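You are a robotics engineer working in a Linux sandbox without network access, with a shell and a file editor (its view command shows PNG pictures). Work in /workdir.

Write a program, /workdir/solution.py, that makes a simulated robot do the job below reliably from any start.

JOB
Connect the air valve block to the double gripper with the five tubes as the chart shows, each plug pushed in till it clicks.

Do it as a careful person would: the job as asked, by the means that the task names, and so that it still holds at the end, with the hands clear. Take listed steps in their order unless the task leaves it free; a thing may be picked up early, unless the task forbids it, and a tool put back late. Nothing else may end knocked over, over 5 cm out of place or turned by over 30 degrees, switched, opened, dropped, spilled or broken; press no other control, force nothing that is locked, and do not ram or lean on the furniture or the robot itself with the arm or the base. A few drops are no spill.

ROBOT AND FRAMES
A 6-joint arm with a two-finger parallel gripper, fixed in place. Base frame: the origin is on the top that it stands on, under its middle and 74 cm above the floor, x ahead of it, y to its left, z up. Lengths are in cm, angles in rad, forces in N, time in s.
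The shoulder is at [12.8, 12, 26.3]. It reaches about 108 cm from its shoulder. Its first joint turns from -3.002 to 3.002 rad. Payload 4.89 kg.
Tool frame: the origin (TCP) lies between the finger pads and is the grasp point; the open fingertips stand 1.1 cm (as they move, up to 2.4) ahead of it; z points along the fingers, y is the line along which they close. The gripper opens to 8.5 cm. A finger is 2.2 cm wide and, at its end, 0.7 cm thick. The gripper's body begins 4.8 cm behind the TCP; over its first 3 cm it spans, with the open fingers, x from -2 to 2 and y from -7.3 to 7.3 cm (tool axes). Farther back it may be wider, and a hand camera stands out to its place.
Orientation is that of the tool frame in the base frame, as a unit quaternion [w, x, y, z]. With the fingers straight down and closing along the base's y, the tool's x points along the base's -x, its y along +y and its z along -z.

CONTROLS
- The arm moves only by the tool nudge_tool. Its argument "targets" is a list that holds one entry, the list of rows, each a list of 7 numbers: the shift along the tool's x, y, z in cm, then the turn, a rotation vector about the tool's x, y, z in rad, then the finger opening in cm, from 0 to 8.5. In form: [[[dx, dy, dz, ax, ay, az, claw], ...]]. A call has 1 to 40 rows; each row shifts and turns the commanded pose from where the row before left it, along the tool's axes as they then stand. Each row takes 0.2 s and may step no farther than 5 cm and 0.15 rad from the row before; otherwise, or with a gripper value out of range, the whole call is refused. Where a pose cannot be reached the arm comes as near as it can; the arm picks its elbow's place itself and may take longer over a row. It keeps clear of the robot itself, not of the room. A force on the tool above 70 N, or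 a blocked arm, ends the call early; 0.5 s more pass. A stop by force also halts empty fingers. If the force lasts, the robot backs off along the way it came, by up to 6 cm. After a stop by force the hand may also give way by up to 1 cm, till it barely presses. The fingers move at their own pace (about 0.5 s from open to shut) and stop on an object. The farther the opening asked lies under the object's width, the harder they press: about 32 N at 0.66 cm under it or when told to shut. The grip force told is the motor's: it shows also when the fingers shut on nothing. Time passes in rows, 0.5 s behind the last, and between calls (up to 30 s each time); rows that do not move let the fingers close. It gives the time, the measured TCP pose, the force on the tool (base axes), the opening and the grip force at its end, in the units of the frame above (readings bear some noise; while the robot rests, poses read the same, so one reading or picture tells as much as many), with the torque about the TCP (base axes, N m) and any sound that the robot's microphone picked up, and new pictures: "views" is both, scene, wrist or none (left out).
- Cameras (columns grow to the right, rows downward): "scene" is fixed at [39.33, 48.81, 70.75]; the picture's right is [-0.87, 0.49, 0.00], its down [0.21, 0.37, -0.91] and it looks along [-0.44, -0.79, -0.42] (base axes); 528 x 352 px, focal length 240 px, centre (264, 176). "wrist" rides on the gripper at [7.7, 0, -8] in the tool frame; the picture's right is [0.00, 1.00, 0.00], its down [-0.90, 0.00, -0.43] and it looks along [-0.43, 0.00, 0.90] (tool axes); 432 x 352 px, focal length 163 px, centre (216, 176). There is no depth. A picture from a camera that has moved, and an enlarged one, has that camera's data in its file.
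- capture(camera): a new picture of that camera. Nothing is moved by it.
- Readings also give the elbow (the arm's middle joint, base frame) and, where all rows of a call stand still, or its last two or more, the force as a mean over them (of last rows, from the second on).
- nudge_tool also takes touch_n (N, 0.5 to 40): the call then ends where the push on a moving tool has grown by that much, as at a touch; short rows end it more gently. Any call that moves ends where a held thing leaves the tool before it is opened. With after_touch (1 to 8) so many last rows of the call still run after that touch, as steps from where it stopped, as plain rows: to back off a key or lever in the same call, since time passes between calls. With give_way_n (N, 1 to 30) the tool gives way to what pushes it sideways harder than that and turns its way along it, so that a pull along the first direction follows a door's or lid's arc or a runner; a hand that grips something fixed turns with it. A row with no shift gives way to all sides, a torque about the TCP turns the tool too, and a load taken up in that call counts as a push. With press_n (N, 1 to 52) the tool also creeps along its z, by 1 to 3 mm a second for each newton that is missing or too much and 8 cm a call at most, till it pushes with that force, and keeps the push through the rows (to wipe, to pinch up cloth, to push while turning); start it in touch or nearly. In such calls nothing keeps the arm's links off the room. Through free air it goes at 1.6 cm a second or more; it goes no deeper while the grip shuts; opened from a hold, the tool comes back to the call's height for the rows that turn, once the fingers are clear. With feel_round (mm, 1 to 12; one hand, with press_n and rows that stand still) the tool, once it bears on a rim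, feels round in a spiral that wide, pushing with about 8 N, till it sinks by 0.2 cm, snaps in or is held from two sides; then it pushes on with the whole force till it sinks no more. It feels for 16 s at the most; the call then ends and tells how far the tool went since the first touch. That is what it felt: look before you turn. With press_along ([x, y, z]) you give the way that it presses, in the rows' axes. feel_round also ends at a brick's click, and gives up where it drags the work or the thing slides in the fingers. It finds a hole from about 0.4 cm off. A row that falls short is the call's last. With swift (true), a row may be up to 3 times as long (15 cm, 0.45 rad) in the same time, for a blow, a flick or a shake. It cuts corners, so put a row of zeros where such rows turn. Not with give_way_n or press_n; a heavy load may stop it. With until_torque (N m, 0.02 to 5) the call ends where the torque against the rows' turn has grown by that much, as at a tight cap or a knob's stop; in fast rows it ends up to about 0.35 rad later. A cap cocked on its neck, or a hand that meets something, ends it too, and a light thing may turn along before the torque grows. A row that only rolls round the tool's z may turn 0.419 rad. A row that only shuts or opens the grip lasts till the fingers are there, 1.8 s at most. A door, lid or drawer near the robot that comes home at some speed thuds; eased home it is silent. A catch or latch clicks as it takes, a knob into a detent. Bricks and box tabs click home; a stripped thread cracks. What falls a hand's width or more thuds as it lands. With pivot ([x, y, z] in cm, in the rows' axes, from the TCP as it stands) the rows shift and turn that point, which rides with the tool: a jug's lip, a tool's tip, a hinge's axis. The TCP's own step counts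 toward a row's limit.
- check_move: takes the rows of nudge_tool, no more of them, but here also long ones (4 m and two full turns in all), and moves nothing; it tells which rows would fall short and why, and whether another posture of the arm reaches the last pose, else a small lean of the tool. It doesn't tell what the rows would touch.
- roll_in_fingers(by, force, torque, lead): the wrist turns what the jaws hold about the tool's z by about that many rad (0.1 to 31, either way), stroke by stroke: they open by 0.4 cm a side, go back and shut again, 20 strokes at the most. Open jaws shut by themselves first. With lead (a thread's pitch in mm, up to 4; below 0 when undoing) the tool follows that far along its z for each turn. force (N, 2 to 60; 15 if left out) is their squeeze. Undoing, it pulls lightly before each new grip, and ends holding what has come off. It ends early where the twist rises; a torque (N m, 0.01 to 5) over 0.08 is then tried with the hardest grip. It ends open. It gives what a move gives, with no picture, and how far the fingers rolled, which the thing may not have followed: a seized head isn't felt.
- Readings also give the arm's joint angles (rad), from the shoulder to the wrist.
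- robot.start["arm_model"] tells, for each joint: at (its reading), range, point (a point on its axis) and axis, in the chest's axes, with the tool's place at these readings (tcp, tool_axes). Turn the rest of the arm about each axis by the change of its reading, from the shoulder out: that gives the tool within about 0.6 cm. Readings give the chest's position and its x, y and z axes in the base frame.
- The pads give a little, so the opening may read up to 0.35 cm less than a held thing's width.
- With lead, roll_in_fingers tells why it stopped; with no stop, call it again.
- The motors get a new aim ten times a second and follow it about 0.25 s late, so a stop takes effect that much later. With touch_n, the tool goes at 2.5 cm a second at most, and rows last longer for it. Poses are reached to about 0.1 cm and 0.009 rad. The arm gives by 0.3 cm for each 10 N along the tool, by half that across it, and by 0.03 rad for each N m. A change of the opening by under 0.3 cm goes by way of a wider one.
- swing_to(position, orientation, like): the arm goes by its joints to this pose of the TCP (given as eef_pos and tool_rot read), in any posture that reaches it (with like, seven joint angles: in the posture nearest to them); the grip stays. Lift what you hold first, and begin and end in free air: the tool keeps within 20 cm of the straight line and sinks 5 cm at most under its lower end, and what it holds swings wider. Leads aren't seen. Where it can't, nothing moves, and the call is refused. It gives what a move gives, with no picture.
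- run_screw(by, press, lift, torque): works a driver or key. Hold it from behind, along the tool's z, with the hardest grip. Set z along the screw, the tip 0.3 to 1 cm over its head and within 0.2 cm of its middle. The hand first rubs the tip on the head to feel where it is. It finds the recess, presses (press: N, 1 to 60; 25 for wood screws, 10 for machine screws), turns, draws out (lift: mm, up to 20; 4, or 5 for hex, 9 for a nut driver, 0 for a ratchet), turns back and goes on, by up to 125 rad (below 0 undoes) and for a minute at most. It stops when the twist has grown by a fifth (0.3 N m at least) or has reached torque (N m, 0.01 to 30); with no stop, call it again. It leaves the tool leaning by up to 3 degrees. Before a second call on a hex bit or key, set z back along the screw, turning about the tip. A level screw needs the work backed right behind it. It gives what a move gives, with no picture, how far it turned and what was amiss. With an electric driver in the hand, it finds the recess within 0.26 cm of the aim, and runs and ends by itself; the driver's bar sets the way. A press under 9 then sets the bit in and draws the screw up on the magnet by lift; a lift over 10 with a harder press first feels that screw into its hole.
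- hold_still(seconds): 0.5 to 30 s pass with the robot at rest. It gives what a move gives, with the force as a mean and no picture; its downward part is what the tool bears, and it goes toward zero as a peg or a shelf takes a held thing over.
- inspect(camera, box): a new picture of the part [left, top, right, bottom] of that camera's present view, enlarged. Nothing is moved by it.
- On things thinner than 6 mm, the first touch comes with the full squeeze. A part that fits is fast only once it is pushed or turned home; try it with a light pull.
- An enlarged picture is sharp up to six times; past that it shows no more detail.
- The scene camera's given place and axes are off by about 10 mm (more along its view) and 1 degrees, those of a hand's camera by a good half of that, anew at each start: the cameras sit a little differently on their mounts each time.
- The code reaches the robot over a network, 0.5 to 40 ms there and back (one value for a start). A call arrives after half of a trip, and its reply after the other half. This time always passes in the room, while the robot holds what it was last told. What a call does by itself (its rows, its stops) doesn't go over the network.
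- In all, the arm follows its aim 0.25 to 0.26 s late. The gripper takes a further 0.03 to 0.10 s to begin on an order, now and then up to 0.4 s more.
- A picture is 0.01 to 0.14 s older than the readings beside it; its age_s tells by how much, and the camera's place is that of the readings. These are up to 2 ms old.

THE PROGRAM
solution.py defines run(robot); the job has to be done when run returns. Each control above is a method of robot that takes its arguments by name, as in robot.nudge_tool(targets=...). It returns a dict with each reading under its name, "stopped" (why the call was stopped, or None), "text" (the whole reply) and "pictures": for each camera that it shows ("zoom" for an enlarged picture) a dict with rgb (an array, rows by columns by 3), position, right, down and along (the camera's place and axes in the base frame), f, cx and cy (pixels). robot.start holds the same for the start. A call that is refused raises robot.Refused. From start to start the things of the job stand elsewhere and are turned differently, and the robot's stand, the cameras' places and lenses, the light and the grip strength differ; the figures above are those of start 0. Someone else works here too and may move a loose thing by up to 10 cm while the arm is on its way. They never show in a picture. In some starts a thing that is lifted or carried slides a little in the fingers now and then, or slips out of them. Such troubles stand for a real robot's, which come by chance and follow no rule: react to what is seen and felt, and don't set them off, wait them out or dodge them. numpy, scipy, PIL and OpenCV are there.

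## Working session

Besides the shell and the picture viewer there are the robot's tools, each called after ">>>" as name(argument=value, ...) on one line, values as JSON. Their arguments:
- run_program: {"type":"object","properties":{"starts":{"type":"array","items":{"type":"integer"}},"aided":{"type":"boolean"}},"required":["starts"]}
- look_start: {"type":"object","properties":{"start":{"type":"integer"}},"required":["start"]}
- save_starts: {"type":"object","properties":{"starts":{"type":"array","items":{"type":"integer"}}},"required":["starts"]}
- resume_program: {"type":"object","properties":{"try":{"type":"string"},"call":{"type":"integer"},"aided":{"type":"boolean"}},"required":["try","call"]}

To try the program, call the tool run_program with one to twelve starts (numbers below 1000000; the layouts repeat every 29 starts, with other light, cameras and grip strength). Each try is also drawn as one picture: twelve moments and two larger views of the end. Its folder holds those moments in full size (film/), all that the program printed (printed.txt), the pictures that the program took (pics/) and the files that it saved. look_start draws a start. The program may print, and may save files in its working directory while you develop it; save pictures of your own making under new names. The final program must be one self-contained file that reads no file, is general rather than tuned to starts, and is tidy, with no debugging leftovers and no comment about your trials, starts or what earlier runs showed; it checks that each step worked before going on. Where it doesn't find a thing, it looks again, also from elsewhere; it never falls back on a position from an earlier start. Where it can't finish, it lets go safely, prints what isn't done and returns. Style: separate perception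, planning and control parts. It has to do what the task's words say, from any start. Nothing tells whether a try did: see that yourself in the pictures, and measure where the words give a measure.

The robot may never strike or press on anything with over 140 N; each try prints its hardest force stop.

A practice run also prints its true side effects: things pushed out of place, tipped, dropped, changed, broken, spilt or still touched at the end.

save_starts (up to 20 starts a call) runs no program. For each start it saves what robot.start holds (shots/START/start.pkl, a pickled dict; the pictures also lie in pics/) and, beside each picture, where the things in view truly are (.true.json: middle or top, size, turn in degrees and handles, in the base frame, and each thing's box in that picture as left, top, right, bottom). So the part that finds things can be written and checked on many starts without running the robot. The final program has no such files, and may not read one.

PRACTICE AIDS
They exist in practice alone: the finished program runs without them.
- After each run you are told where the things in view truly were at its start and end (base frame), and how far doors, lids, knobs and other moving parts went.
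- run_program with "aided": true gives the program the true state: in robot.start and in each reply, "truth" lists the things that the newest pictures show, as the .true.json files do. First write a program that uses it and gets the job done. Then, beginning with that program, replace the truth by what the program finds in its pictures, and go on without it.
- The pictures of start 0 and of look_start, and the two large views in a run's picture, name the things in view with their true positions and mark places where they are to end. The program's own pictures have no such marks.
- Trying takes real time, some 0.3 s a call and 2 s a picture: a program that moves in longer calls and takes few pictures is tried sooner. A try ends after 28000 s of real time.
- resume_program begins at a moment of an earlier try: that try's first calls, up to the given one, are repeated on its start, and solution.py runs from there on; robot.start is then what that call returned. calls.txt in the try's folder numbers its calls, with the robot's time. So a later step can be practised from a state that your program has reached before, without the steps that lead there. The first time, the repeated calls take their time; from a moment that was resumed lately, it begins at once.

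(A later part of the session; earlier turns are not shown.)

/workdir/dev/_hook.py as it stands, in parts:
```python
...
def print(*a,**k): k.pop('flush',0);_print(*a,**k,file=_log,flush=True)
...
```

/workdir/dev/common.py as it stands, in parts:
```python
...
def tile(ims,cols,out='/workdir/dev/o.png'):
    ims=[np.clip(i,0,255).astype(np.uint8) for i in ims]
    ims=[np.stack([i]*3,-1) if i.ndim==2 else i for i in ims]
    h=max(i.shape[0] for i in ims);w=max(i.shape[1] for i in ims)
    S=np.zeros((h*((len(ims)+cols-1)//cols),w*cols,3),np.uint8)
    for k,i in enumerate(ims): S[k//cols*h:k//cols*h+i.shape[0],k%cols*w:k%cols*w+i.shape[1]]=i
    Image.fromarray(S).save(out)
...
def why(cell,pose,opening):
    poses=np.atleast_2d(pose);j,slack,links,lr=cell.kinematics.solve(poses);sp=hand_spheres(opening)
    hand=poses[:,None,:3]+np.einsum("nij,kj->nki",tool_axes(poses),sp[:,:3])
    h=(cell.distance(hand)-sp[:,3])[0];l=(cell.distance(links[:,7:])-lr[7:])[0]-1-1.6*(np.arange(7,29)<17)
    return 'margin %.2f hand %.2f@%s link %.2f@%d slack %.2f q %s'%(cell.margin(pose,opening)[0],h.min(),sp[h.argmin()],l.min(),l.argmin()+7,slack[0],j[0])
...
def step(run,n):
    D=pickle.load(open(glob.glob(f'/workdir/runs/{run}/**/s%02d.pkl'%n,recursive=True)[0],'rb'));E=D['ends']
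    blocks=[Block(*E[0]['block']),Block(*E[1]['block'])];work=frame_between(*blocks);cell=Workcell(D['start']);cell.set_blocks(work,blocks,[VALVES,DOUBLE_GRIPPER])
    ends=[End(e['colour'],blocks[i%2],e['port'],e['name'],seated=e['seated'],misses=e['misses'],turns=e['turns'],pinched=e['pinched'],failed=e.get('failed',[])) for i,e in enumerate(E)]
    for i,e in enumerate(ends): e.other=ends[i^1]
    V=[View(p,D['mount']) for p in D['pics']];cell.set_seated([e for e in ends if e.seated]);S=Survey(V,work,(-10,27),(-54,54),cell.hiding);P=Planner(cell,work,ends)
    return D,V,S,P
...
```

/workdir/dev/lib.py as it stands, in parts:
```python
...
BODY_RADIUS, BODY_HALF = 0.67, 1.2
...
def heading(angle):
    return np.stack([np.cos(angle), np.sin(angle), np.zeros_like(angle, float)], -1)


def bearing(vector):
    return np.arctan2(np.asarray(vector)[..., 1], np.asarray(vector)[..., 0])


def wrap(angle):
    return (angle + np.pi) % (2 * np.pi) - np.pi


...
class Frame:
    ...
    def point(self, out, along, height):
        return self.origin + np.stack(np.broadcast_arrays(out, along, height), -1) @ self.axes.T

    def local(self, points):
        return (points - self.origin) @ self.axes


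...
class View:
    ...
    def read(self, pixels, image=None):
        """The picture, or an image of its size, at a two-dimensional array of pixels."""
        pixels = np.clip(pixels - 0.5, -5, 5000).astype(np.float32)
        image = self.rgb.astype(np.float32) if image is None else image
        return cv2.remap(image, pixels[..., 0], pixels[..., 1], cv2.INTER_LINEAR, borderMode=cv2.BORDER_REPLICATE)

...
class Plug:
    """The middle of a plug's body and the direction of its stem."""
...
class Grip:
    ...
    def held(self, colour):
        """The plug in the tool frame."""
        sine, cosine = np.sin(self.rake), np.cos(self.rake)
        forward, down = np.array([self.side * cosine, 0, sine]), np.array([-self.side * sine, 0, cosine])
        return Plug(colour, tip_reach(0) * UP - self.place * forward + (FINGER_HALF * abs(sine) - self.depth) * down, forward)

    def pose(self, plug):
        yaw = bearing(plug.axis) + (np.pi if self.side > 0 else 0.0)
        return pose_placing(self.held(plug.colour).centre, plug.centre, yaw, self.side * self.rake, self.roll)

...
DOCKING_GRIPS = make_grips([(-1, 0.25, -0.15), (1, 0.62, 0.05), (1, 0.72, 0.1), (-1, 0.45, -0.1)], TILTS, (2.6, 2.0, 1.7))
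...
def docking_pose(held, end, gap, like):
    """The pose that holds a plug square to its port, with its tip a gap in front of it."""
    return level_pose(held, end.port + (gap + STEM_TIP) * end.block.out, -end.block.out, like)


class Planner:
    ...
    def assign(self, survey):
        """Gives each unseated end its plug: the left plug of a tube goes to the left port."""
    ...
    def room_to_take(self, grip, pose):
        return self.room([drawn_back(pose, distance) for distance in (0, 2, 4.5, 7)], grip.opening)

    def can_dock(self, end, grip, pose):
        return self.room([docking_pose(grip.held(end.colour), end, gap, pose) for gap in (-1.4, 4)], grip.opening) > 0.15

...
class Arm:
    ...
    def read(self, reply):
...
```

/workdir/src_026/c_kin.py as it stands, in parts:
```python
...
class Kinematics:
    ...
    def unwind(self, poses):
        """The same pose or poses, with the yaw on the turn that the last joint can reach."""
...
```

View /workdir/dev/o.png

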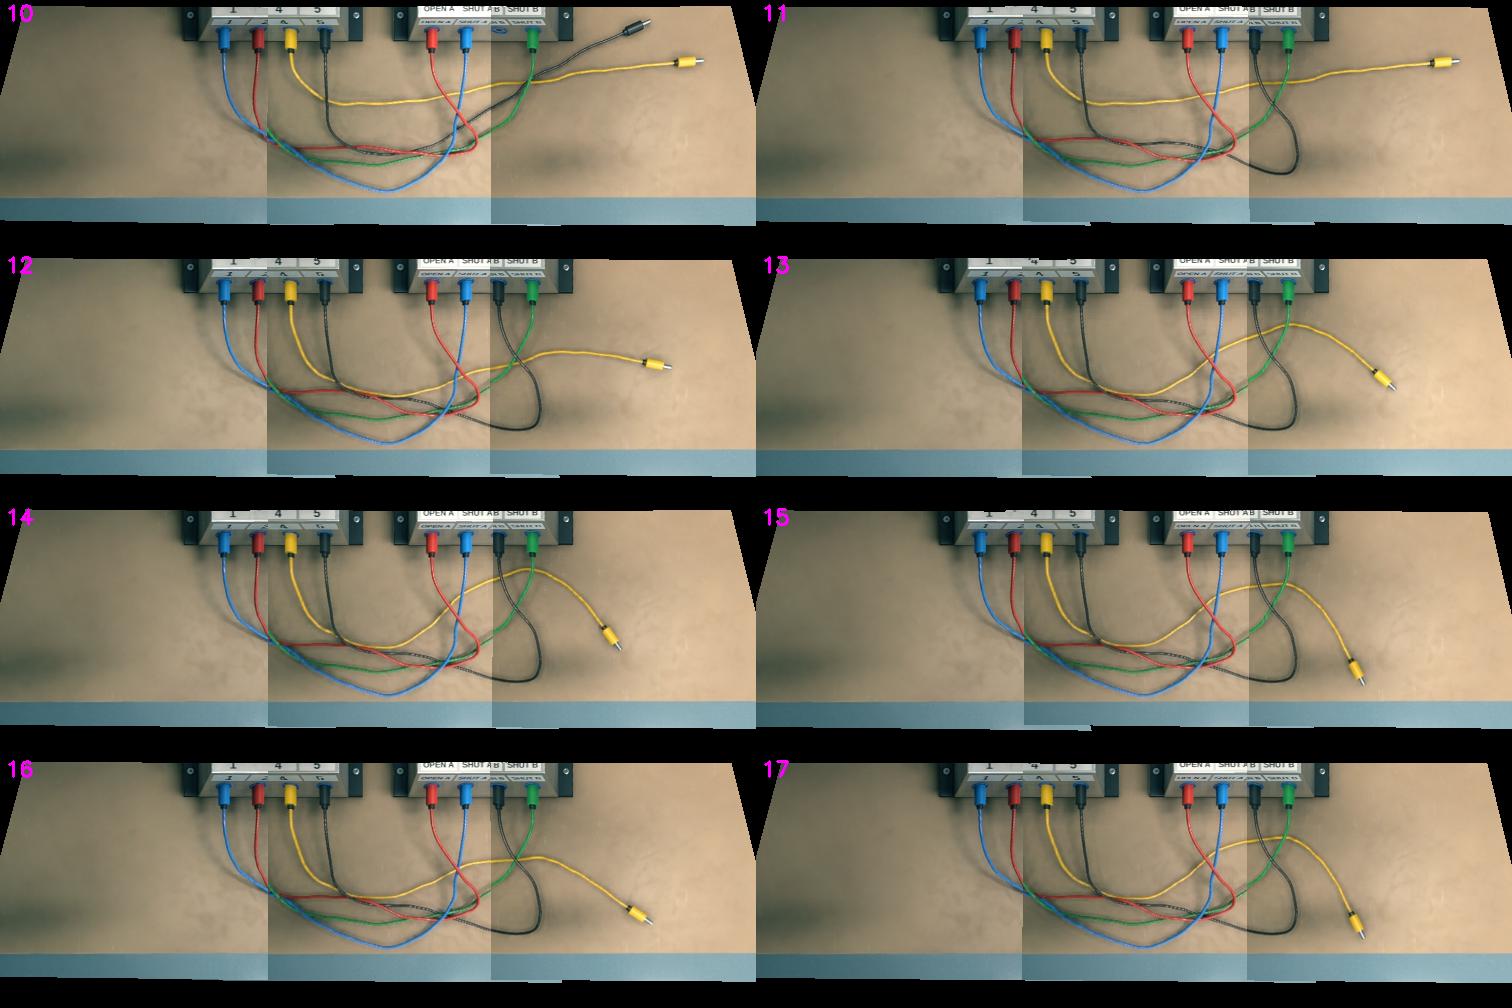

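```bash
cd /workdir/dev && cat ../src/c_kin.py ../src/d_cell.py; cat > t49.py <<'E'
from common import *
run=sys.argv[1]
for n in map(int,sys.argv[2:]):
    D,V,S,P=step(run,n);P.assign(S);e=[x for x in P.ends if not x.seated][-1];w=P.work
    print('step',n,w.local(e.plug.centre),wrap(bearing(e.plug.axis)-w.angle),'base',w.local(P.cell.kinematics.base))
    for g in DOCKING_GRIPS:
        if g.opening!=2.6 or g.roll not in (0,.3,-.3) or g.depth==.24: continue
        p=P.cell.kinematics.unwind(g.pose(e.plug))
        print(' ',g.style,'take %.2f'%P.room_to_take(g,p)[0],'dock',P.can_dock(e,g,p),why(P.cell,p,2.6),'|',why(P.cell,docking_pose(g.held(e.colour),e,-1.4,p),2.6)[:50])
E
python3 t49.py 028_start119 12 15 16
```

```text
# ----------------------------------------------------------------------------- planning

class Kinematics:
    """Closed-form joint angles and link places of the arm, elbow up."""

    def __init__(self, start):
        model = start["arm_model"]
        chest, axes = np.array(start["chest position"]), np.array(start["chest axes"])
        points = chest + np.array(model["point"]) @ axes
        across = np.array(model["axis"][1]) @ axes
        forward = np.cross(across, UP)
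        self.base = points[0]
        _, shoulder, _, elbow, knuckle, wrist, _ = (points - self.base) @ np.column_stack([forward, across, UP])
        self.sides = shoulder[1], elbow[1], wrist[1]
        self.upper = np.linalg.norm(elbow[::2])
        self.fore = np.linalg.norm((knuckle - elbow)[::2])
        bend = np.array(model["axis"][5]) @ axes
        tool_z = np.array(model["tool_axes"][2]) @ axes
        tcp = chest + np.array(model["tcp"]) @ axes
        self.hand = (tcp - points[5]) @ tool_z
        self.wrist = abs((tcp - points[5]) @ bend)
        self.limits = np.array(model["range"])[[0, 1, 3, 4, 5, 6]]

    def solve(self, poses):
        """For an array of poses: joint angles, slack to the nearest limit, and spheres round the links."""
        axes = tool_axes(poses)
        tool_x, tool_z = axes[:, :, 0], axes[:, :, 2]
        centre = poses[:, :3] - self.hand * tool_z - self.base
        radius = np.hypot(centre[:, 0], centre[:, 1])
        swing = np.arctan2(centre[:, 1], centre[:, 0]) - np.arcsin(np.minimum(self.sides[2] / radius, 1))
        forward = np.column_stack([np.cos(swing), np.sin(swing), 0 * swing])
        across = np.cross(UP, forward)
        bend = np.cross(across, tool_z)
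        sine = np.linalg.norm(bend, axis=1)
        bend /= sine[:, None]
        knuckle = centre + self.wrist * bend
        ahead, height = (knuckle * forward).sum(1), knuckle[:, 2]
        span = np.hypot(ahead, height)
        fold = np.arccos(np.clip((span ** 2 - self.upper ** 2 - self.fore ** 2) / (2 * self.upper * self.fore), -1, 1))
        lift = np.arctan2(ahead, height) - np.arctan2(self.fore * np.sin(fold), self.upper + self.fore * np.cos(fold))
        pitch = lift + fold - np.arctan2(-(bend * forward).sum(1), -bend[:, 2]) + np.pi / 2
        joints = np.column_stack([
            swing, lift, fold, wrap(pitch - np.pi / 2) + np.pi / 2, np.arctan2(sine, (across * tool_z).sum(1)),
            np.arctan2((np.cross(bend, tool_x) * tool_z).sum(1), (bend * tool_x).sum(1))])
        slack = np.minimum(joints - self.limits[:, 0], self.limits[:, 1] - joints).min(1)
        slack = np.min([slack, fold - 0.2, 2.75 - fold, sine - 0.3, (radius - self.sides[2] - 3) / 10], axis=0)

        elbow = self.upper * (np.sin(lift)[:, None] * forward + np.cos(lift)[:, None] * UP)
        near = knuckle + (self.sides[1] - self.sides[2]) * across
        links = [(self.sides[0] * across, elbow + self.sides[0] * across, 6.0, 7),
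                 (elbow + self.sides[1] * across, near, 4.3, 10),
                 (near - 1.5 * across, knuckle, 4.3, 4),
                 (knuckle + 1.5 * bend, centre, 4.3, 4),
                 (centre - 1.5 * tool_z, centre + 10 * tool_z, 4.4, 4)]
        centres = [a + share * (b - a) for a, b, _, count in links for share in np.linspace(0, 1, count)]
        radii = [size for _, _, size, count in links for _ in range(count)]
        return joints, slack, np.stack(centres, 1) + self.base, np.array(radii)

    def unwind(self, poses):
        """The same pose or poses, with the yaw on the turn that the last joint can reach."""
        poses = np.array(poses, float)
        rows = poses.reshape(-1, 6)
        joints = self.solve(rows)[0]
        rows[:, 3] += 2 * np.pi * np.round((joints[:, 0] - joints[:, 5] - rows[:, 3]) / (2 * np.pi))
        return poses


def hand_spheres(opening):
    """Rows of (x, y, z, radius) in the tool frame that cover the fingers, the gripper and its camera."""
    tip, inner = tip_reach(opening), opening / 2
    knuckle = np.array([5.7 + 0.075 * opening, -6.4 - 0.25 * opening])
    joint = np.array([inner + 2.5, tip - 5.1])
    finger = [(0.73, inner + 0.37, tip - back, 0.37) for back in (0.37, 1.2, 2.0)]
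    finger += [(0.6, inner + 0.9, tip - 2.7, 0.6), (0.65, inner + 1.3, tip - 3.9, 0.7)]
    finger += [(0.6, *(joint + share * (knuckle - joint)), 0.75) for share in (0, 0.33, 0.67, 1)]
    finger += [(1.0, inner * 0.7 + 0.8, -3.4, 1.0)]
    spheres = [(sx * x, sy * y, z, r) for x, y, z, r in finger for sx in (-1, 1) for sy in (-1, 1)]
    spheres += [(0, y, -6.6, 2.0) for y in (-2.3, 0, 2.3)] + [(0, 0, -10.4, 4.0), (0, 0, -13, 4.3)]
    spheres += [(-3.9, 0, -8.2, 1.8), (-3.9, 0, -10.4, 1.8), (8.3, 0, -9.3, 2.5), (5.4, 0, -10.8, 1.6)]
    return np.array(spheres)


class Workcell:
    """What the arm must keep clear of, and routes that do so."""

    def __init__(self, start):
        self.kinematics = Kinematics(start)
        self.stand = Frame(np.array(start["chest position"]) * [1, 1, 0], bearing(start["chest axes"][0]))
        self.boxes, self.hiding, self.seated = [], [], []
        self.outward = np.zeros(3)
        self.load = np.zeros((0, 4))
        self.leash = np.zeros(3), np.inf
        camera = start["pictures"]["wrist"]
        w, x, y, z = start["tool_rot"]
        axes = Rotation.from_quat([x, y, z, w]).as_matrix()
        self.eye_in_tool = (np.array(camera["position"]) - start["eef_pos"]) @ axes
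        self.camera_tilt = float(np.arccos(camera["along"] @ axes[:, 2]))

    def set_unexplored(self):
        """Before anything is found, everything up to the chart's height counts as occupied."""
        self.boxes = [(self.stand, (-200, -200, 0), (200, 200, 27))]

    def set_guess(self, work):
        self.boxes = [(work, (-60, -80, 0), (9, 80, 22)), (work, (-60, -80, 0), (-10, 80, 27))]
        self.outward = work.out

    def set_blocks(self, work, blocks, tops):
        """'tops' gives the boxes that stand on each block."""
        self.boxes = [(self.stand, (-16, -21.5, 0), (16, 12.5, 10.2))]
        body = (-BLOCK_DEPTH, -BLOCK_HALF, 0), (0, BLOCK_HALF, BLOCK_HEIGHT)
        foot = (-BLOCK_DEPTH, -BLOCK_HALF - 1.9, 0), (0.2, BLOCK_HALF + 1.9, 0.55)
        self.boxes += [(block, *box) for block, top in zip(blocks, tops) for box in (body, foot, *top)]
        self.hiding = [(frame, np.array(low) - 0.2, np.array(high) + 0.15) for frame, low, high in self.boxes]
        self.boxes += [(work, (-60, -60, 0), (front, 20, height)) for front, height in ((-20, 27), (-16, 20), (-11, 12))]
        self.outward = work.out

    def set_seated(self, ends):
        """Takes account of the plugs of these ends, which stand out from their ports."""
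        box = (0, -BODY_RADIUS, -BODY_RADIUS), (4, BODY_RADIUS, BODY_RADIUS)
        self.seated = [(Frame(end.port, end.block.angle), *box) for end in ends]

    def set_load(self, held=None, anchor=None, length=np.inf):
        """Takes account of a plug in the hand, and of a tube that ties the hand to an anchor."""
        self.load = np.array([[*held.tip, STEM_RADIUS]]) if held else np.zeros((0, 4))
        self.leash = (np.zeros(3), np.inf) if anchor is None else (anchor, length)

    def distance(self, points):
        """How far points are from the fixed things on the table."""
        nearest, columns = np.inf, points.reshape(-1, 3).T
        for frame, low, high in self.boxes + self.seated:
            middle, half = np.add(high, low) / 2 + frame.origin @ frame.axes, np.subtract(high, low) / 2
            beyond = np.abs(frame.axes.T @ columns - middle[:, None]) - half[:, None]
            nearest = np.minimum(nearest, np.sqrt((np.maximum(beyond, 0) ** 2).sum(0)) + np.minimum(beyond.max(0), 0))
        return nearest.reshape(points.shape[:-1])

    def margin(self, poses, opening):
        """For each pose the room (cm) left round the hand and arm; negative where it cannot be taken."""
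        poses = np.atleast_2d(poses)
        joints, slack, links, link_radii = self.kinematics.solve(poses)
        spheres = np.concatenate([hand_spheres(opening), self.load])
        hand = poses[:, None, :3] + spheres[:, :3] @ tool_axes(poses).transpose(0, 2, 1)
        bulky = spheres[:, 3] > 1.2
        body = np.concatenate([hand[:, bulky], links[:, -8:]], 1)
        body_radii = np.r_[spheres[bulky, 3], link_radii[-8:]]
        column = self.kinematics.base + np.outer([-16, -8, 0], UP)
        trunk = np.concatenate([links[:, :7], np.broadcast_to(column, (len(poses), 3, 3))], 1)
        trunk_radii = np.r_[link_radii[:7], 8.0, 7.0, 7.0]

        def gap(first, first_radii, second, second_radii):
            apart = np.sqrt(sum((first[:, :, None, n] - second[:, None, :, n]) ** 2 for n in range(3)))
            return (apart - first_radii[:, None] - second_radii).min((1, 2))

        room = np.min([
            (self.distance(hand) - spheres[:, 3]).min(1),
            (self.distance(links[:, 7:17]) - link_radii[7:17]).min(1) - 2.6,
            (self.distance(links[:, 17:]) - link_radii[17:]).min(1) - 1.0,
            (hand[:, bulky, 2] - spheres[bulky, 3]).min(1),
            (links[..., 2] - link_radii).min(1) - 3.0,
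            4 * gap(np.concatenate([body, links[:, 14:21]], 1), np.r_[body_radii, link_radii[14:21]], trunk, trunk_radii) - 3,
            4 * gap(hand[:, bulky], spheres[bulky, 3], links[:, 7:17], link_radii[7:17]) - 1,
            50 * (slack - 0.035),
            self.leash[1] - np.linalg.norm(poses[:, :3] - self.leash[0], axis=1)], axis=0)
        wound = np.abs(joints[:, 0] - joints[:, 5] - poses[:, 3]) > np.pi / 2
        return np.where(wound, -100.0, room)

    def route(self, start, goal, opening, room=1.0):
        """Via poses from start to goal, the goal included; None if no way is found."""
        ends = self.margin([start, goal], opening)
        if ends[1] < 0:
            return None
        inward = heading(bearing(self.kinematics.base - goal[:3]))
        top = max(start[2], goal[2])
        detours = [[shifted(pose, offset + (top + rise - pose[2]) * UP) for pose in (start, goal)]
                   for offset in (0 * UP, 6 * self.outward, 14 * self.outward, 8 * inward) for rise in (0, 5, 11, 18, 26)]
        for vias in [[], *detours]:
            stops = [start, *vias, goal]
            path = np.concatenate([interpolate(a, b, 1.5, 0.08) for a, b in zip(stops, stops[1:])])
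            from_ends = np.linalg.norm(path[:, None, :3] - np.array([start[:3], goal[:3]]), axis=2)
            needed = np.maximum(ends - 0.15 + 0.1 * from_ends, np.minimum(ends - 0.15 + 0.3 * from_ends, 0))
            needed = np.minimum(room, needed.min(1))
            if (self.margin(path, opening) >= needed).all():
                return stops[1:]
        return None

    def view_poses(self, eye, target, facing=None, sides=(1, -1)):
        """Poses that put the camera at 'eye' with the target in the part of its picture above the fingers."""
        toward = target - eye
        facing = bearing(toward) if facing is None else facing
        slant = np.arctan2(toward @ heading(facing), -toward[2])
        for side, above in itertools.product(sides, (0.35, 0.2, 0.5)):
            yaw = facing + (np.pi if side > 0 else 0.0)
            yield self.kinematics.unwind(pose_placing(self.eye_in_tool, eye, yaw, self.camera_tilt + side * slant - above))
step 12 [10.06 39.29  0.67] 1.3962634015954638 base [-18.56  38.99  26.31]
  (-1, 0.25, -0.15, 0) take -3.42 dock [False] margin -3.42 hand 4.86@[ 8.3  0.  -9.3  2.5] link 2.08@16 slack -0.03 q [-0.72  0.32  2.78  2.97  1.36 -2.13] | margin -100.00 hand 0.38@[-0.73  1.67  2.    0.37]
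  (1, 0.62, 0.05, 0) take -0.74 dock [ True] margin -0.74 hand 5.52@[ -3.9   0.  -10.4   1.8] link -0.74@16 slack 0.04 q [-0.98  0.36  2.71  2.59  1.16  0.66] | margin 0.43 hand 0.43@[ 0.73 -1.67  2.    0.37] li
  (1, 0.72, 0.1, 0) take -1.45 dock [ True] margin -1.45 hand 4.54@[ -3.9   0.  -10.4   1.8] link -1.45@16 slack 0.08 q [-1.03  0.4   2.67  2.48  1.13  0.57] | margin 0.46 hand 0.46@[ 0.73 -1.67  2.    0.37] li
  (-1, 0.45, -0.1, 0) take -1.96 dock [False] margin -1.96 hand 2.71@[ 8.3  0.  -9.3  2.5] link 0.65@16 slack -0.00 q [-0.88  0.32  2.75  2.77  1.23 -2.33] | margin -100.00 hand 0.45@[-0.73  1.67  2.    0.37]
  (-1, 0.25, -0.15, -0.3) take -30.59 dock [False] margin -26.87 hand 3.95@[ 8.3  0.  -9.3  2.5] link 6.17@14 slack -0.28 q [-0.96  0.9   3.03  3.95  1.18 -2.38] | margin -100.00 hand 0.38@[-0.73  1.67  2.    0.37]
  (1, 0.62, 0.05, -0.3) take -0.83 dock [ True] margin -0.83 hand 6.93@[ -3.9   0.  -10.4   1.8] link -0.83@16 slack 0.24 q [-0.84  0.39  2.51  2.29  1.26  0.9 ] | margin 0.43 hand 0.43@[ 0.73 -1.67  2.    0.37] li
  (1, 0.72, 0.1, -0.3) take -1.79 dock [ True] margin -1.79 hand 5.93@[ -3.9   0.  -10.4   1.8] link -1.79@16 slack 0.25 q [-0.89  0.43  2.5   2.23  1.21  0.83] | margin 0.46 hand 0.46@[ 0.73 -1.67  2.    0.37] li
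  (-1, 0.45, -0.1, -0.3) take -21.26 dock [False] margin -19.45 hand 1.66@[ 8.3  0.  -9.3  2.5] link 1.98@25 slack -0.22 q [-1.13  0.56  2.97  3.31  1.08 -2.65] | margin -100.00 hand 0.45@[-0.73  1.67  2.    0.37]
  (-1, 0.25, -0.15, 0.3) take 2.26 dock [False] margin 2.26 hand 6.39@[ 8.3  0.  -9.3  2.5] link 2.26@16 slack 0.20 q [-0.6   0.32  2.55  2.49  1.46 -1.98] | margin -100.00 hand 0.38@[-0.73  1.67  2.    0.37]
  (1, 0.62, 0.05, 0.3) take -11.29 dock [ True] margin -9.55 hand 4.44@[  0.    0.  -13.    4.3] link -1.28@25 slack -0.14 q [-1.21  0.46  2.89  2.89  1.04  0.32] | margin 0.43 hand 0.43@[ 0.73 -1.67  2.    0.37] li
  (1, 0.72, 0.1, 0.3) take -6.63 dock [ True] margin -5.86 hand 3.31@[  0.    0.  -13.    4.3] link -1.61@25 slack -0.08 q [-1.24  0.45  2.83  2.71  1.03  0.23] | margin 0.46 hand 0.46@[ 0.73 -1.67  2.    0.37] li
  (-1, 0.45, -0.1, 0.3) take 0.51 dock [False] margin 0.51 hand 4.26@[ 8.3  0.  -9.3  2.5] link 0.51@16 slack 0.21 q [-0.74  0.34  2.54  2.39  1.34 -2.12] | margin -100.00 hand 0.45@[-0.73  1.67  2.    0.37]
step 15 [17.6  31.61  0.67] 0.5235987755982987 base [-18.56  38.99  26.31]
  (-1, 0.25, -0.15, 0) take -2.08 dock [False] margin -2.08 hand 3.70@[ 8.3  0.  -9.3  2.5] link -2.08@16 slack 0.08 q [-0.77  0.44  2.67  3.19  1.33 -1.29] | margin -100.00 hand 0.38@[-0.73 -1.67  2.    0.37]
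  (1, 0.62, 0.05, 0) take -4.74 dock [ True] margin -4.22 hand 4.31@[ -3.9   0.  -10.4   1.8] link 0.72@16 slack -0.05 q [-1.1   0.65  2.8   3.41  0.95  1.51] | margin 0.43 hand 0.43@[ 0.73 -1.67  2.    0.37] li
  (1, 0.72, 0.1, 0) take -5.95 dock [ True] margin -5.07 hand 3.17@[ -3.9   0.  -10.4   1.8] link -0.55@25 slack -0.07 q [-1.18  0.72  2.82  3.42  0.86  1.39] | margin 0.46 hand 0.46@[ 0.73 -1.67  2.    0.37] li
  (-1, 0.45, -0.1, 0) take -2.08 dock [False] margin -1.88 hand 1.11@[ 8.3  0.  -9.3  2.5] link -1.50@16 slack -0.00 q [-0.95  0.54  2.75  3.34  1.12 -1.46] | margin -100.00 hand 0.45@[-0.73 -1.67  2.    0.37]
  (-1, 0.25, -0.15, -0.3) take -6.32 dock [False] margin -3.76 hand 4.09@[ 8.3  0.  -9.3  2.5] link 1.08@15 slack -0.04 q [-0.68  0.72  2.79  3.88  1.44 -1.22] | margin -100.00 hand 0.38@[-0.73 -1.67  2.    0.37]
  (1, 0.62, 0.05, -0.3) take -2.61 dock [ True] margin -2.61 hand 4.88@[ -3.9   0.  -10.4   1.8] link -2.61@16 slack 0.12 q [-1.09  0.48  2.63  2.78  0.96  1.53] | margin 0.43 hand 0.43@[ 0.73 -1.67  2.    0.37] li
  (1, 0.72, 0.1, -0.3) take -2.69 dock [ True] margin -2.69 hand 3.74@[ -3.9   0.  -10.4   1.8] link -2.69@19 slack 0.10 q [-1.15  0.52  2.65  2.78  0.89  1.44] | margin 0.46 hand 0.46@[ 0.73 -1.67  2.    0.37] li
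  (-1, 0.45, -0.1, -0.3) take -16.98 dock [False] margin -7.55 hand 1.52@[ 8.3  0.  -9.3  2.5] link 0.50@14 slack -0.12 q [-0.91  0.97  2.87  4.19  1.17 -1.43] | margin -100.00 hand 0.45@[-0.73 -1.67  2.    0.37]
  (-1, 0.25, -0.15, 0.3) take -0.35 dock [False] margin -0.35 hand 4.31@[ 8.3  0.  -9.3  2.5] link -0.35@16 slack 0.26 q [-0.83  0.39  2.49  2.65  1.26 -1.35] | margin -100.00 hand 0.38@[-0.73 -1.67  2.    0.37]
  (1, 0.62, 0.05, 0.3) take -28.91 dock [ True] margin -18.24 hand 4.66@[ -3.9   0.  -10.4   1.8] link -0.16@13 slack -0.15 q [-1.11  1.21  2.9   4.36  0.93  1.49] | margin 0.43 hand 0.43@[ 0.73 -1.67  2.    0.37] li
  (1, 0.72, 0.1, 0.3) take -34.17 dock [ True] margin -22.69 hand 3.50@[ -3.9   0.  -10.4   1.8] link -0.19@25 slack -0.17 q [-1.23  1.32  2.92  4.37  0.81  1.32] | margin 0.46 hand 0.46@[ 0.73 -1.67  2.    0.37] li
  (-1, 0.45, -0.1, 0.3) take -2.33 dock [False] margin -2.33 hand 1.76@[ 8.3  0.  -9.3  2.5] link -2.33@16 slack 0.18 q [-0.97  0.42  2.57  2.73  1.1  -1.49] | margin -100.00 hand 0.45@[-0.73 -1.67  2.    0.37]
step 16 [16.51 37.01  0.67] 1.0471975511965974 base [-18.56  38.99  26.31]
  (-1, 0.25, -0.15, 0) take -0.42 dock [False] margin -0.42 hand 6.35@[ 8.3  0.  -9.3  2.5] link -0.42@16 slack 0.09 q [-0.66  0.39  2.66  3.02  1.32 -1.72] | margin -100.00 hand 0.38@[-0.73 -1.67  2.    0.37]
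  (1, 0.62, 0.05, 0) take -2.79 dock [ True] margin -2.79 hand 7.10@[ -3.9   0.  -10.4   1.8] link -2.79@16 slack 0.07 q [-0.95  0.46  2.68  2.85  1.01  1.06] | margin 0.43 hand 0.43@[ 0.73 -1.67  2.    0.37] li
  (1, 0.72, 0.1, 0) take -2.97 dock [ True] margin -2.97 hand 6.18@[ -3.9   0.  -10.4   1.8] link -2.97@16 slack 0.08 q [-1.02  0.49  2.67  2.77  0.95  0.95] | margin 0.46 hand 0.46@[ 0.73 -1.67  2.    0.37] li
  (-1, 0.45, -0.1, 0) take -1.92 dock [False] margin -1.92 hand 4.34@[ 8.3  0.  -9.3  2.5] link -1.92@16 slack 0.06 q [-0.83  0.42  2.69  2.96  1.14 -1.91] | margin -100.00 hand 0.45@[-0.73  1.67  2.    0.37]
  (-1, 0.25, -0.15, -0.3) take -10.64 dock [False] margin -6.66 hand 5.29@[ 8.3  0.  -9.3  2.5] link 2.64@15 slack -0.10 q [-0.71  0.7   2.85  3.79  1.27 -1.76] | margin -100.00 hand 0.38@[-0.73 -1.67  2.    0.37]
  (1, 0.62, 0.05, -0.3) take -1.61 dock [ True] margin -1.61 hand 8.55@[ -3.9   0.  -10.4   1.8] link -1.61@16 slack 0.27 q [-0.87  0.44  2.48  2.42  1.09  1.19] | margin 0.43 hand 0.43@[ 0.73 -1.67  2.    0.37] li
  (1, 0.72, 0.1, -0.3) take -2.60 dock [ True] margin -2.60 hand 7.58@[ -3.9   0.  -10.4   1.8] link -2.60@16 slack 0.27 q [-0.93  0.47  2.48  2.38  1.03  1.11] | margin 0.46 hand 0.46@[ 0.73 -1.67  2.    0.37] li
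  (-1, 0.45, -0.1, -0.3) take -15.66 dock [False] margin -8.26 hand 3.21@[ 8.3  0.  -9.3  2.5] link 2.73@15 slack -0.13 q [-0.93  0.74  2.88  3.7   1.04 -2.03] | margin -100.00 hand 0.45@[-0.73  1.67  2.    0.37]
  (-1, 0.25, -0.15, 0.3) take 3.39 dock [False] margin 3.39 hand 7.94@[ 8.3  0.  -9.3  2.5] link 3.39@16 slack 0.31 q [-0.64  0.38  2.44  2.5   1.36 -1.68] | margin -100.00 hand 0.38@[-0.73 -1.67  2.    0.37]
  (1, 0.62, 0.05, 0.3) take -14.53 dock [ True] margin -7.81 hand 6.12@[ -3.9   0.  -10.4   1.8] link 1.25@25 slack -0.12 q [-1.08  0.71  2.87  3.46  0.9   0.88] | margin 0.43 hand 0.43@[ 0.73 -1.67  2.    0.37] li
  (1, 0.72, 0.1, 0.3) take -11.38 dock [ True] margin -6.68 hand 5.20@[ -3.9   0.  -10.4   1.8] link -0.26@25 slack -0.10 q [-1.14  0.69  2.85  3.26  0.84  0.73] | margin 0.46 hand 0.46@[ 0.73 -1.67  2.    0.37] li
  (-1, 0.45, -0.1, 0.3) take 0.57 dock [False] margin 0.57 hand 5.85@[ 8.3  0.  -9.3  2.5] link 0.57@16 slack 0.28 q [-0.77  0.4   2.47  2.47  1.21 -1.82] | margin -100.00 hand 0.45@[-0.73  1.67  2.    0.37]
```

```bash
cd /workdir/dev && cat > t50.py <<'E'
from common import *
D,V,S,P=step(sys.argv[1],int(sys.argv[2]));P.assign(S);e=[x for x in P.ends if x.colour+str(int(x.name.endswith('gripper')))==sys.argv[3]][0];w=P.work
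outs=np.arange(2,20.1,2);al=np.arange(24,46,2.);o,a=np.meshgrid(outs,al,indexing='ij');C=w.point(o.ravel(),a.ravel(),BODY_RADIUS)
angs=np.arange(0.4,3.0,.3);R=[]
for ang in angs:
    pl=Plug(e.colour,C,np.tile(heading(w.angle+ang),(len(C),1)));ok=np.zeros(len(C),int)
    for g in DOCKING_GRIPS:
        if g.opening!=2.6 or g.depth==.24: continue
        p=P.cell.kinematics.unwind(g.pose(pl));u=(P.room_to_take(g,p)>.15)&P.can_dock(e,g,p)
        ok=np.maximum(ok,u*(2 if g.roll==0 else 1))
    R.append(ok.reshape(o.shape))
print('angles',angs);print('    '+' '.join('%-9d'%x for x in al))
for i,x in enumerate(outs): print('%3d '%x+' '.join(''.join('.o#'[r[i,j]] for r in R) for j in range(len(al))))
E
python3 t50.py 028_start119 11 yellow1; python3 t50.py 028_start158 3 yellow1
cat > t51.py <<'E'
import re,glob,numpy as np
for f in sorted(glob.glob('/workdir/runs/02[23578]_*/trace.txt')):
    parts=open(f).read().split('== step ')[1:]
    for i,p in enumerate(parts):
        m=re.match(r'(\d+) \[.*?\] ([a-z]+\d) @\[(.*?)\] (\S+) (\w+)',p)
        l=re.search(r'laying_pose  -> \[(.*?)\]',p)
        if not m or not l or 'Trying' in p or m.group(5)=='drag': continue
        for q in parts[i+1:]:
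            k=re.match(r'(\d+) \[.*?\] ([a-z]+\d)( @\[(.*?)\] (\S+))? (\w+)',q)
            if k.group(2)==m.group(2):
                if k.group(3):
                    a=np.array(m.group(3).split(),float);b=np.array(k.group(4).split(),float);s=np.sign(float(k.group(5)))
                    print('%-13s %2s %-8s from %5.1f %5.1f %5.2f -> %5.1f %5.1f  d %5.1f %5.1f spring %5.2f %s'%(f.split('/')[3],m.group(1),m.group(2),*a,float(m.group(4)),*b,b[0]-a[0],s*(b[1]-a[1]),abs(float(k.group(5)))-1.57,k.group(6)))
                break
E
python3 t51.py | grep -v "028_start119 [12][4-9]\|028_start119 2" | sort -k13 -n | awk '{print}' | cut -c1-110 | awk 'NR<=22 || /[1] +from/' | head -70; python3 t51.py | wc -l
```

```text
angles [0.4 0.7 1.  1.3 1.6 1.9 2.2 2.5 2.8]
    24        26        28        30        32        34        36        38        40        42        44       
  2 ......... ......... ......... ......ooo ......o## ......o## ....ooo## ....o.o## ....o.o## ......o## .....o###
  4 ........o ........o .......o# ....ooo## .....o### ....ooo## ...o#oo## ...o#oo## .....oo## .....oo## .....o###
  6 .....oo## .....o### .....oo## ..oooo### ...ooo### ..oooo### ..oo.o### ...ooo### .....o### .....o### .....o###
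  8 .....o### .....o### ...oo#### ..ooo#### ...#o#### ..o#oo### ..o..o### ..o..o### .....o### .....o### ....oo###
 10 ..o#oo### ..o.o#### ..o###### ..oo##### ...oo#### ....o#### ....o#### ....oo### ....oo### ....oo### ....oo###
 12 .oooo#### ..ooo#### ..ooo#### ...o##### ...oo#### ....o#### ....o#### ....o#### ....o#### ....o#### ....o####
 14 ...oo#### .oooo#### ...oo#### ...o##### ...o##### ...oo#### ...oo#### ....o#### ....o#### ....o#### ....o####
 16 ...o##### ...o##### ...o##### ...o##### ...o##### ...o##### ...o##### ...oo#### ...oo#### ...oo#### ...oo####
 18 ...o##### ...o##### ...o##### ...o##### ..oo##### ...o##### ...o##### ...o##### ...o##### ...o##### ...o#####
 20 ..oo##### ...o##### ...o##### ..o###### ..oo##### ..oo##### ...o##### ...o##### ...o##### ...o##### ...o#####
angles [0.4 0.7 1.  1.3 1.6 1.9 2.2 2.5 2.8]
    24        26        28        30        32        34        36        38        40        42        44       
  2 ......o## ......o## ......o## ......o## ......o## ....o.o## ....o.o## ......o## ......### ........# ......o##
  4 .....o### .....o### ....oo### .....o### ...o.oo## ...o#oo## ....#oo## .....oo## .....oo## .....o### .....o###
  6 ...o.o### ...oo#### ...oo#### ..ooo#### ..oo.o### ...ooo### ...ooo### .....o### .....o### .....o### .....o###
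  8 ..oooo### ..oo##### ..oo##### ..ooo#### ..o#oo### ..oooo### .....o### .....o### .....o### .....o### ....o####
 10 ..o#o#### ..o#o#### ..o###### ..ooo#### ....o#### ....o#### ....oo### ....oo### ....oo### ....o#### ....o####
 12 .oooo#### .oo#o#### ..oo##### ...oo#### ...oo#### ....o#### ....o#### ....o#### ....o#### ....o#### ....o####
 14 ..#oo#### ..o#o#### ...o##### ...o##### ...o##### ...oo#### ...oo#### ...oo#### ....o#### ....o#### ....o####
 16 ...o##### ...o##### ...o##### ...o##### ...o##### ...o##### ...o##### ...oo#### ...oo#### ...oo#### ...o#####
 18 ...o##### ...o##### ...###### ..oo##### ...o##### ...o##### ...o##### ...o##### ...o##### ...o##### ...o#####
 20 ..oo##### ..oo##### ..o###### ..o###### ..oo##### ..oo##### ...o##### ...o##### ...o##### ...o##### ...o#####
023_start60    1 yellow0  from   7.4 -20.1 -1.40 ->  21.8 -12.6  d  14.3  -7.4 spring -0.35 connect
023_start90   12 yellow1  from   3.0  42.5  1.75 ->   3.8  35.2  d   0.8  -7.3 spring  0.18 connect
028_start119  24 yellow1  from  16.4  38.4  1.05 ->  17.4  31.4  d   1.1  -7.0 spring -1.05 move
028_start133   6 blue0    from  19.0 -21.6 -1.57 ->  17.7 -14.8  d  -1.3  -6.8 spring -0.17 drag
022_start43   15 yellow1  from   6.7  39.1  1.57 ->   6.2  33.4  d  -0.5  -5.7 spring  0.00 connect
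028_start119  16 yellow1  from  16.5  37.0  1.05 ->  17.8  31.7  d   1.2  -5.3 spring -1.05 move
028_start119  18 yellow1  from  16.2  36.9  1.05 ->  17.2  31.9  d   1.0  -5.0 spring -1.05 move
028_start125   3 green0   from  12.8 -24.3 -1.57 ->  12.4 -19.4  d  -0.4  -5.0 spring -0.52 move
028_start133   9 red0     from  15.9 -31.9 -1.57 ->  14.6 -26.9  d  -1.3  -5.0 spring  0.00 connect
028_start119  26 yellow1  from  16.1  36.6  1.05 ->  17.4  31.7  d   1.3  -4.9 spring -1.05 move
025_start96    1 yellow0  from   2.2 -25.4 -1.57 ->  11.3 -20.6  d   9.1  -4.8 spring -0.52 connect
028_start125   1 yellow0  from   2.1 -25.4 -1.57 ->  10.9 -20.6  d   8.8  -4.8 spring -0.52 connect
022_start61   11 yellow1  from   2.9  44.0  1.57 ->  10.1  39.4  d   7.2  -4.7 spring -0.17 move
028_start119  11 yellow1  from   2.9  43.9  1.57 ->  10.1  39.3  d   7.2  -4.6 spring -0.17 move
022_start61   12 yellow1  from  10.1  39.4  1.40 ->   9.7  34.9  d  -0.4  -4.5 spring -0.70 connect
028_start119  21 yellow1  from  12.2  38.1  1.05 ->  14.7  33.6  d   2.5  -4.5 spring -0.87 move
028_start119  28 yellow1  from  16.2  36.8  1.05 ->  16.9  32.3  d   0.7  -4.5 spring -1.05 move
027_start87    9 green0   from   0.2 -29.5 -1.75 ->  19.5 -25.1  d  19.3  -4.4 spring -0.52 connect
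027_start22    1 red0     from   7.3 -14.2 -1.75 ->  21.6 -10.0  d  14.3  -4.2 spring -0.35 connect
028_start119  12 yellow1  from  10.1  39.3  1.40 ->  12.0  35.4  d   2.0  -3.9 spring -0.70 move
025_start100  13 yellow1  from   1.1  31.4  2.09 ->   6.2  29.1  d   5.2  -2.3 spring  0.00 connect
028_start119  13 yellow1  from  12.0  35.4  0.87 ->  12.8  33.1  d   0.8  -2.3 spring -0.87 move
022_start42    1 blue1    from   2.8  18.3  1.40 ->   6.9  16.2  d   4.2  -2.1 spring -0.35 connect
028_start119  14 yellow1  from  12.8  33.1  0.70 ->  17.6  31.6  d   4.8  -1.5 spring -1.05 move
025_start92    2 black1   from   2.7  27.5  1.75 ->   9.8  27.1  d   7.1  -0.4 spring  0.00 connect
023_start63    2 black1   from   2.7  27.5  1.75 ->   9.6  27.2  d   6.9  -0.3 spring  0.00 connect
025_start91    1 blue1    from  16.2  27.5  1.75 ->   9.0  27.2  d  -7.1  -0.3 spring  0.00 connect
028_start121   3 black1   from   2.8  27.5  1.75 ->   7.8  27.2  d   5.1  -0.3 spring  0.00 connect
022_start33    1 blue1    from  16.2  27.3  1.75 ->  19.5  27.1  d   3.4  -0.2 spring  0.00 connect
023_start63   12 green1   from   1.2  32.2  1.92 ->   5.0  32.0  d   3.8  -0.2 spring  0.18 connect
028_start138   6 green1   from  12.7  25.5  1.57 ->  10.2  25.5  d  -2.5  -0.1 spring  0.00 connect
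028_start158  11 yellow1  from   1.3  31.9  1.40 ->   7.0  31.9  d   5.8   0.0 spring  0.00 connect
023_start90   10 black1   from  -1.4  34.9  1.75 ->   7.2  35.0  d   8.7   0.2 spring -0.17 connect
025_start96    3 blue1    from  14.8  23.8  1.75 ->  10.1  24.0  d  -4.7   0.2 spring  0.18 connect
028_start158   4 blue1    from   7.1  27.0  1.57 ->  13.8  27.2  d   6.6   0.2 spring  0.00 connect
022_start42   16 yellow1  from   2.5  31.3  1.57 ->   6.9  31.6  d   4.5   0.3 spring  0.00 connect
022_start43    1 yellow1  from   2.5  35.7  1.75 ->   6.0  36.0  d   3.5   0.4 spring -0.35 move
022_start43    3 black1   from   2.7  22.3  1.57 ->   7.9  22.7  d   5.2   0.4 spring  0.00 connect
025_start102   3 black1   from   7.2  27.0  1.57 ->   8.7  27.3  d   1.5   0.4 spring -0.17 move
025_start93    2 black1   from   5.3  26.8  1.57 ->  16.2  27.2  d  10.8   0.4 spring -0.17 connect
022_start30    5 blue1    from  12.6  26.3  1.92 ->  15.5  27.0  d   2.9   0.7 spring  0.00 connect
025_start88    1 blue1    from  12.6  26.2  1.92 ->  16.4  26.9  d   3.8   0.7 spring  0.00 connect
025_start92   12 green1   from   1.8  31.1  1.92 ->   5.0  31.8  d   3.3   0.7 spring  0.18 connect
027_start87    1 black1   from   4.1  27.8  1.57 ->  15.9  28.8  d  11.8   1.0 spring -0.17 connect
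023_start59    2 blue1    from  12.4  26.1  1.92 ->   6.6  27.2  d  -5.8   1.1 spring  0.18 connect
023_start73    7 black1   from   6.2  27.1  1.57 ->   8.7  28.2  d   2.5   1.1 spring -0.17 connect
022_start38    2 black1   from   5.6  26.0  1.57 ->   6.9  27.2  d   1.3   1.2 spring  0.00 connect
023_start60   10 black1   from   0.8  35.6  1.57 ->   6.3  36.8  d   5.6   1.2 spring  0.70 connect
028_start119  20 yellow1  from  16.5  36.9  1.05 ->  12.2  38.1  d  -4.3   1.2 spring -0.52 move
028_start119  22 yellow1  from  14.7  33.6  0.70 ->  16.4  35.1  d   1.7   1.5 spring -0.87 move
028_start121  12 green1   from   1.3  31.6  1.92 ->   4.1  33.2  d   2.8   1.6 spring  0.00 connect
022_start39    1 blue1    from  17.2  26.3  1.75 ->  15.6  28.2  d  -1.6   1.9 spring  0.00 connect
028_start125  15 black1   from   8.1  28.3  1.57 ->   6.8  30.3  d  -1.3   2.0 spring -0.17 connect
028_start117   1 blue1    from  12.6  26.1  1.92 ->  16.9  28.3  d   4.3   2.1 spring  0.00 connect
028_start125   2 black1   from   5.7  26.1  1.57 ->   8.1  28.3  d   2.5   2.2 spring  0.00 move
025_start94    4 black1   from   6.3  25.1  1.57 ->  18.0  27.3  d  11.7   2.3 spring  0.00 connect
027_start28    5 red1     from  19.7  30.7  1.57 ->  15.7  33.1  d  -4.1   2.4 spring  0.00 connect
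025_start96    2 black1   from   5.8  26.1  1.57 ->   8.1  28.7  d   2.4   2.7 spring  0.00 connect
022_start35    2 black1   from   5.5  26.9  1.57 ->   8.0  29.7  d   2.6   2.8 spring -0.17 connect
023_start75    2 black1   from   6.2  26.6  1.57 ->   7.2  29.4  d   1.0   2.8 spring  0.00 connect
025_start102   1 black1   from   3.3  24.0  1.57 ->   7.2  27.0  d   4.0   3.0 spring  0.00 move
025_start97    2 blue1    from  17.2  26.2  1.75 ->  16.1  29.3  d  -1.2   3.0 spring  0.00 connect
022_start43   14 yellow1  from   6.0  36.0  1.22 ->   6.7  39.1  d   0.8   3.1 spring  0.00 move
023_start73    5 black1   from   3.2  24.0  1.57 ->   6.2  27.1  d   3.1   3.1 spring  0.00 move
028_start131   1 black1   from   3.3  24.0  1.57 ->   7.1  27.1  d   3.8   3.1 spring  0.00 move
028_start119  23 yellow1  from  16.4  35.1  0.70 ->  16.4  38.4  d   0.0   3.3 spring -0.52 move
028_start133   2 black1   from   6.0  26.6  1.57 ->   8.9  30.0  d   2.9   3.3 spring  0.18 connect
025_start94    1 green1   from   7.2  27.9  1.75 ->  14.9  31.4  d   7.6   3.5 spring  0.00 connect
025_start89   10 black1   from   2.6  32.4  1.57 ->   5.5  36.0  d   2.8   3.6 spring -0.17 connect
028_start135   3 blue1    from  15.8  25.6  1.22 ->  14.6  29.2  d  -1.2   3.7 spring  0.18 connect
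144
```

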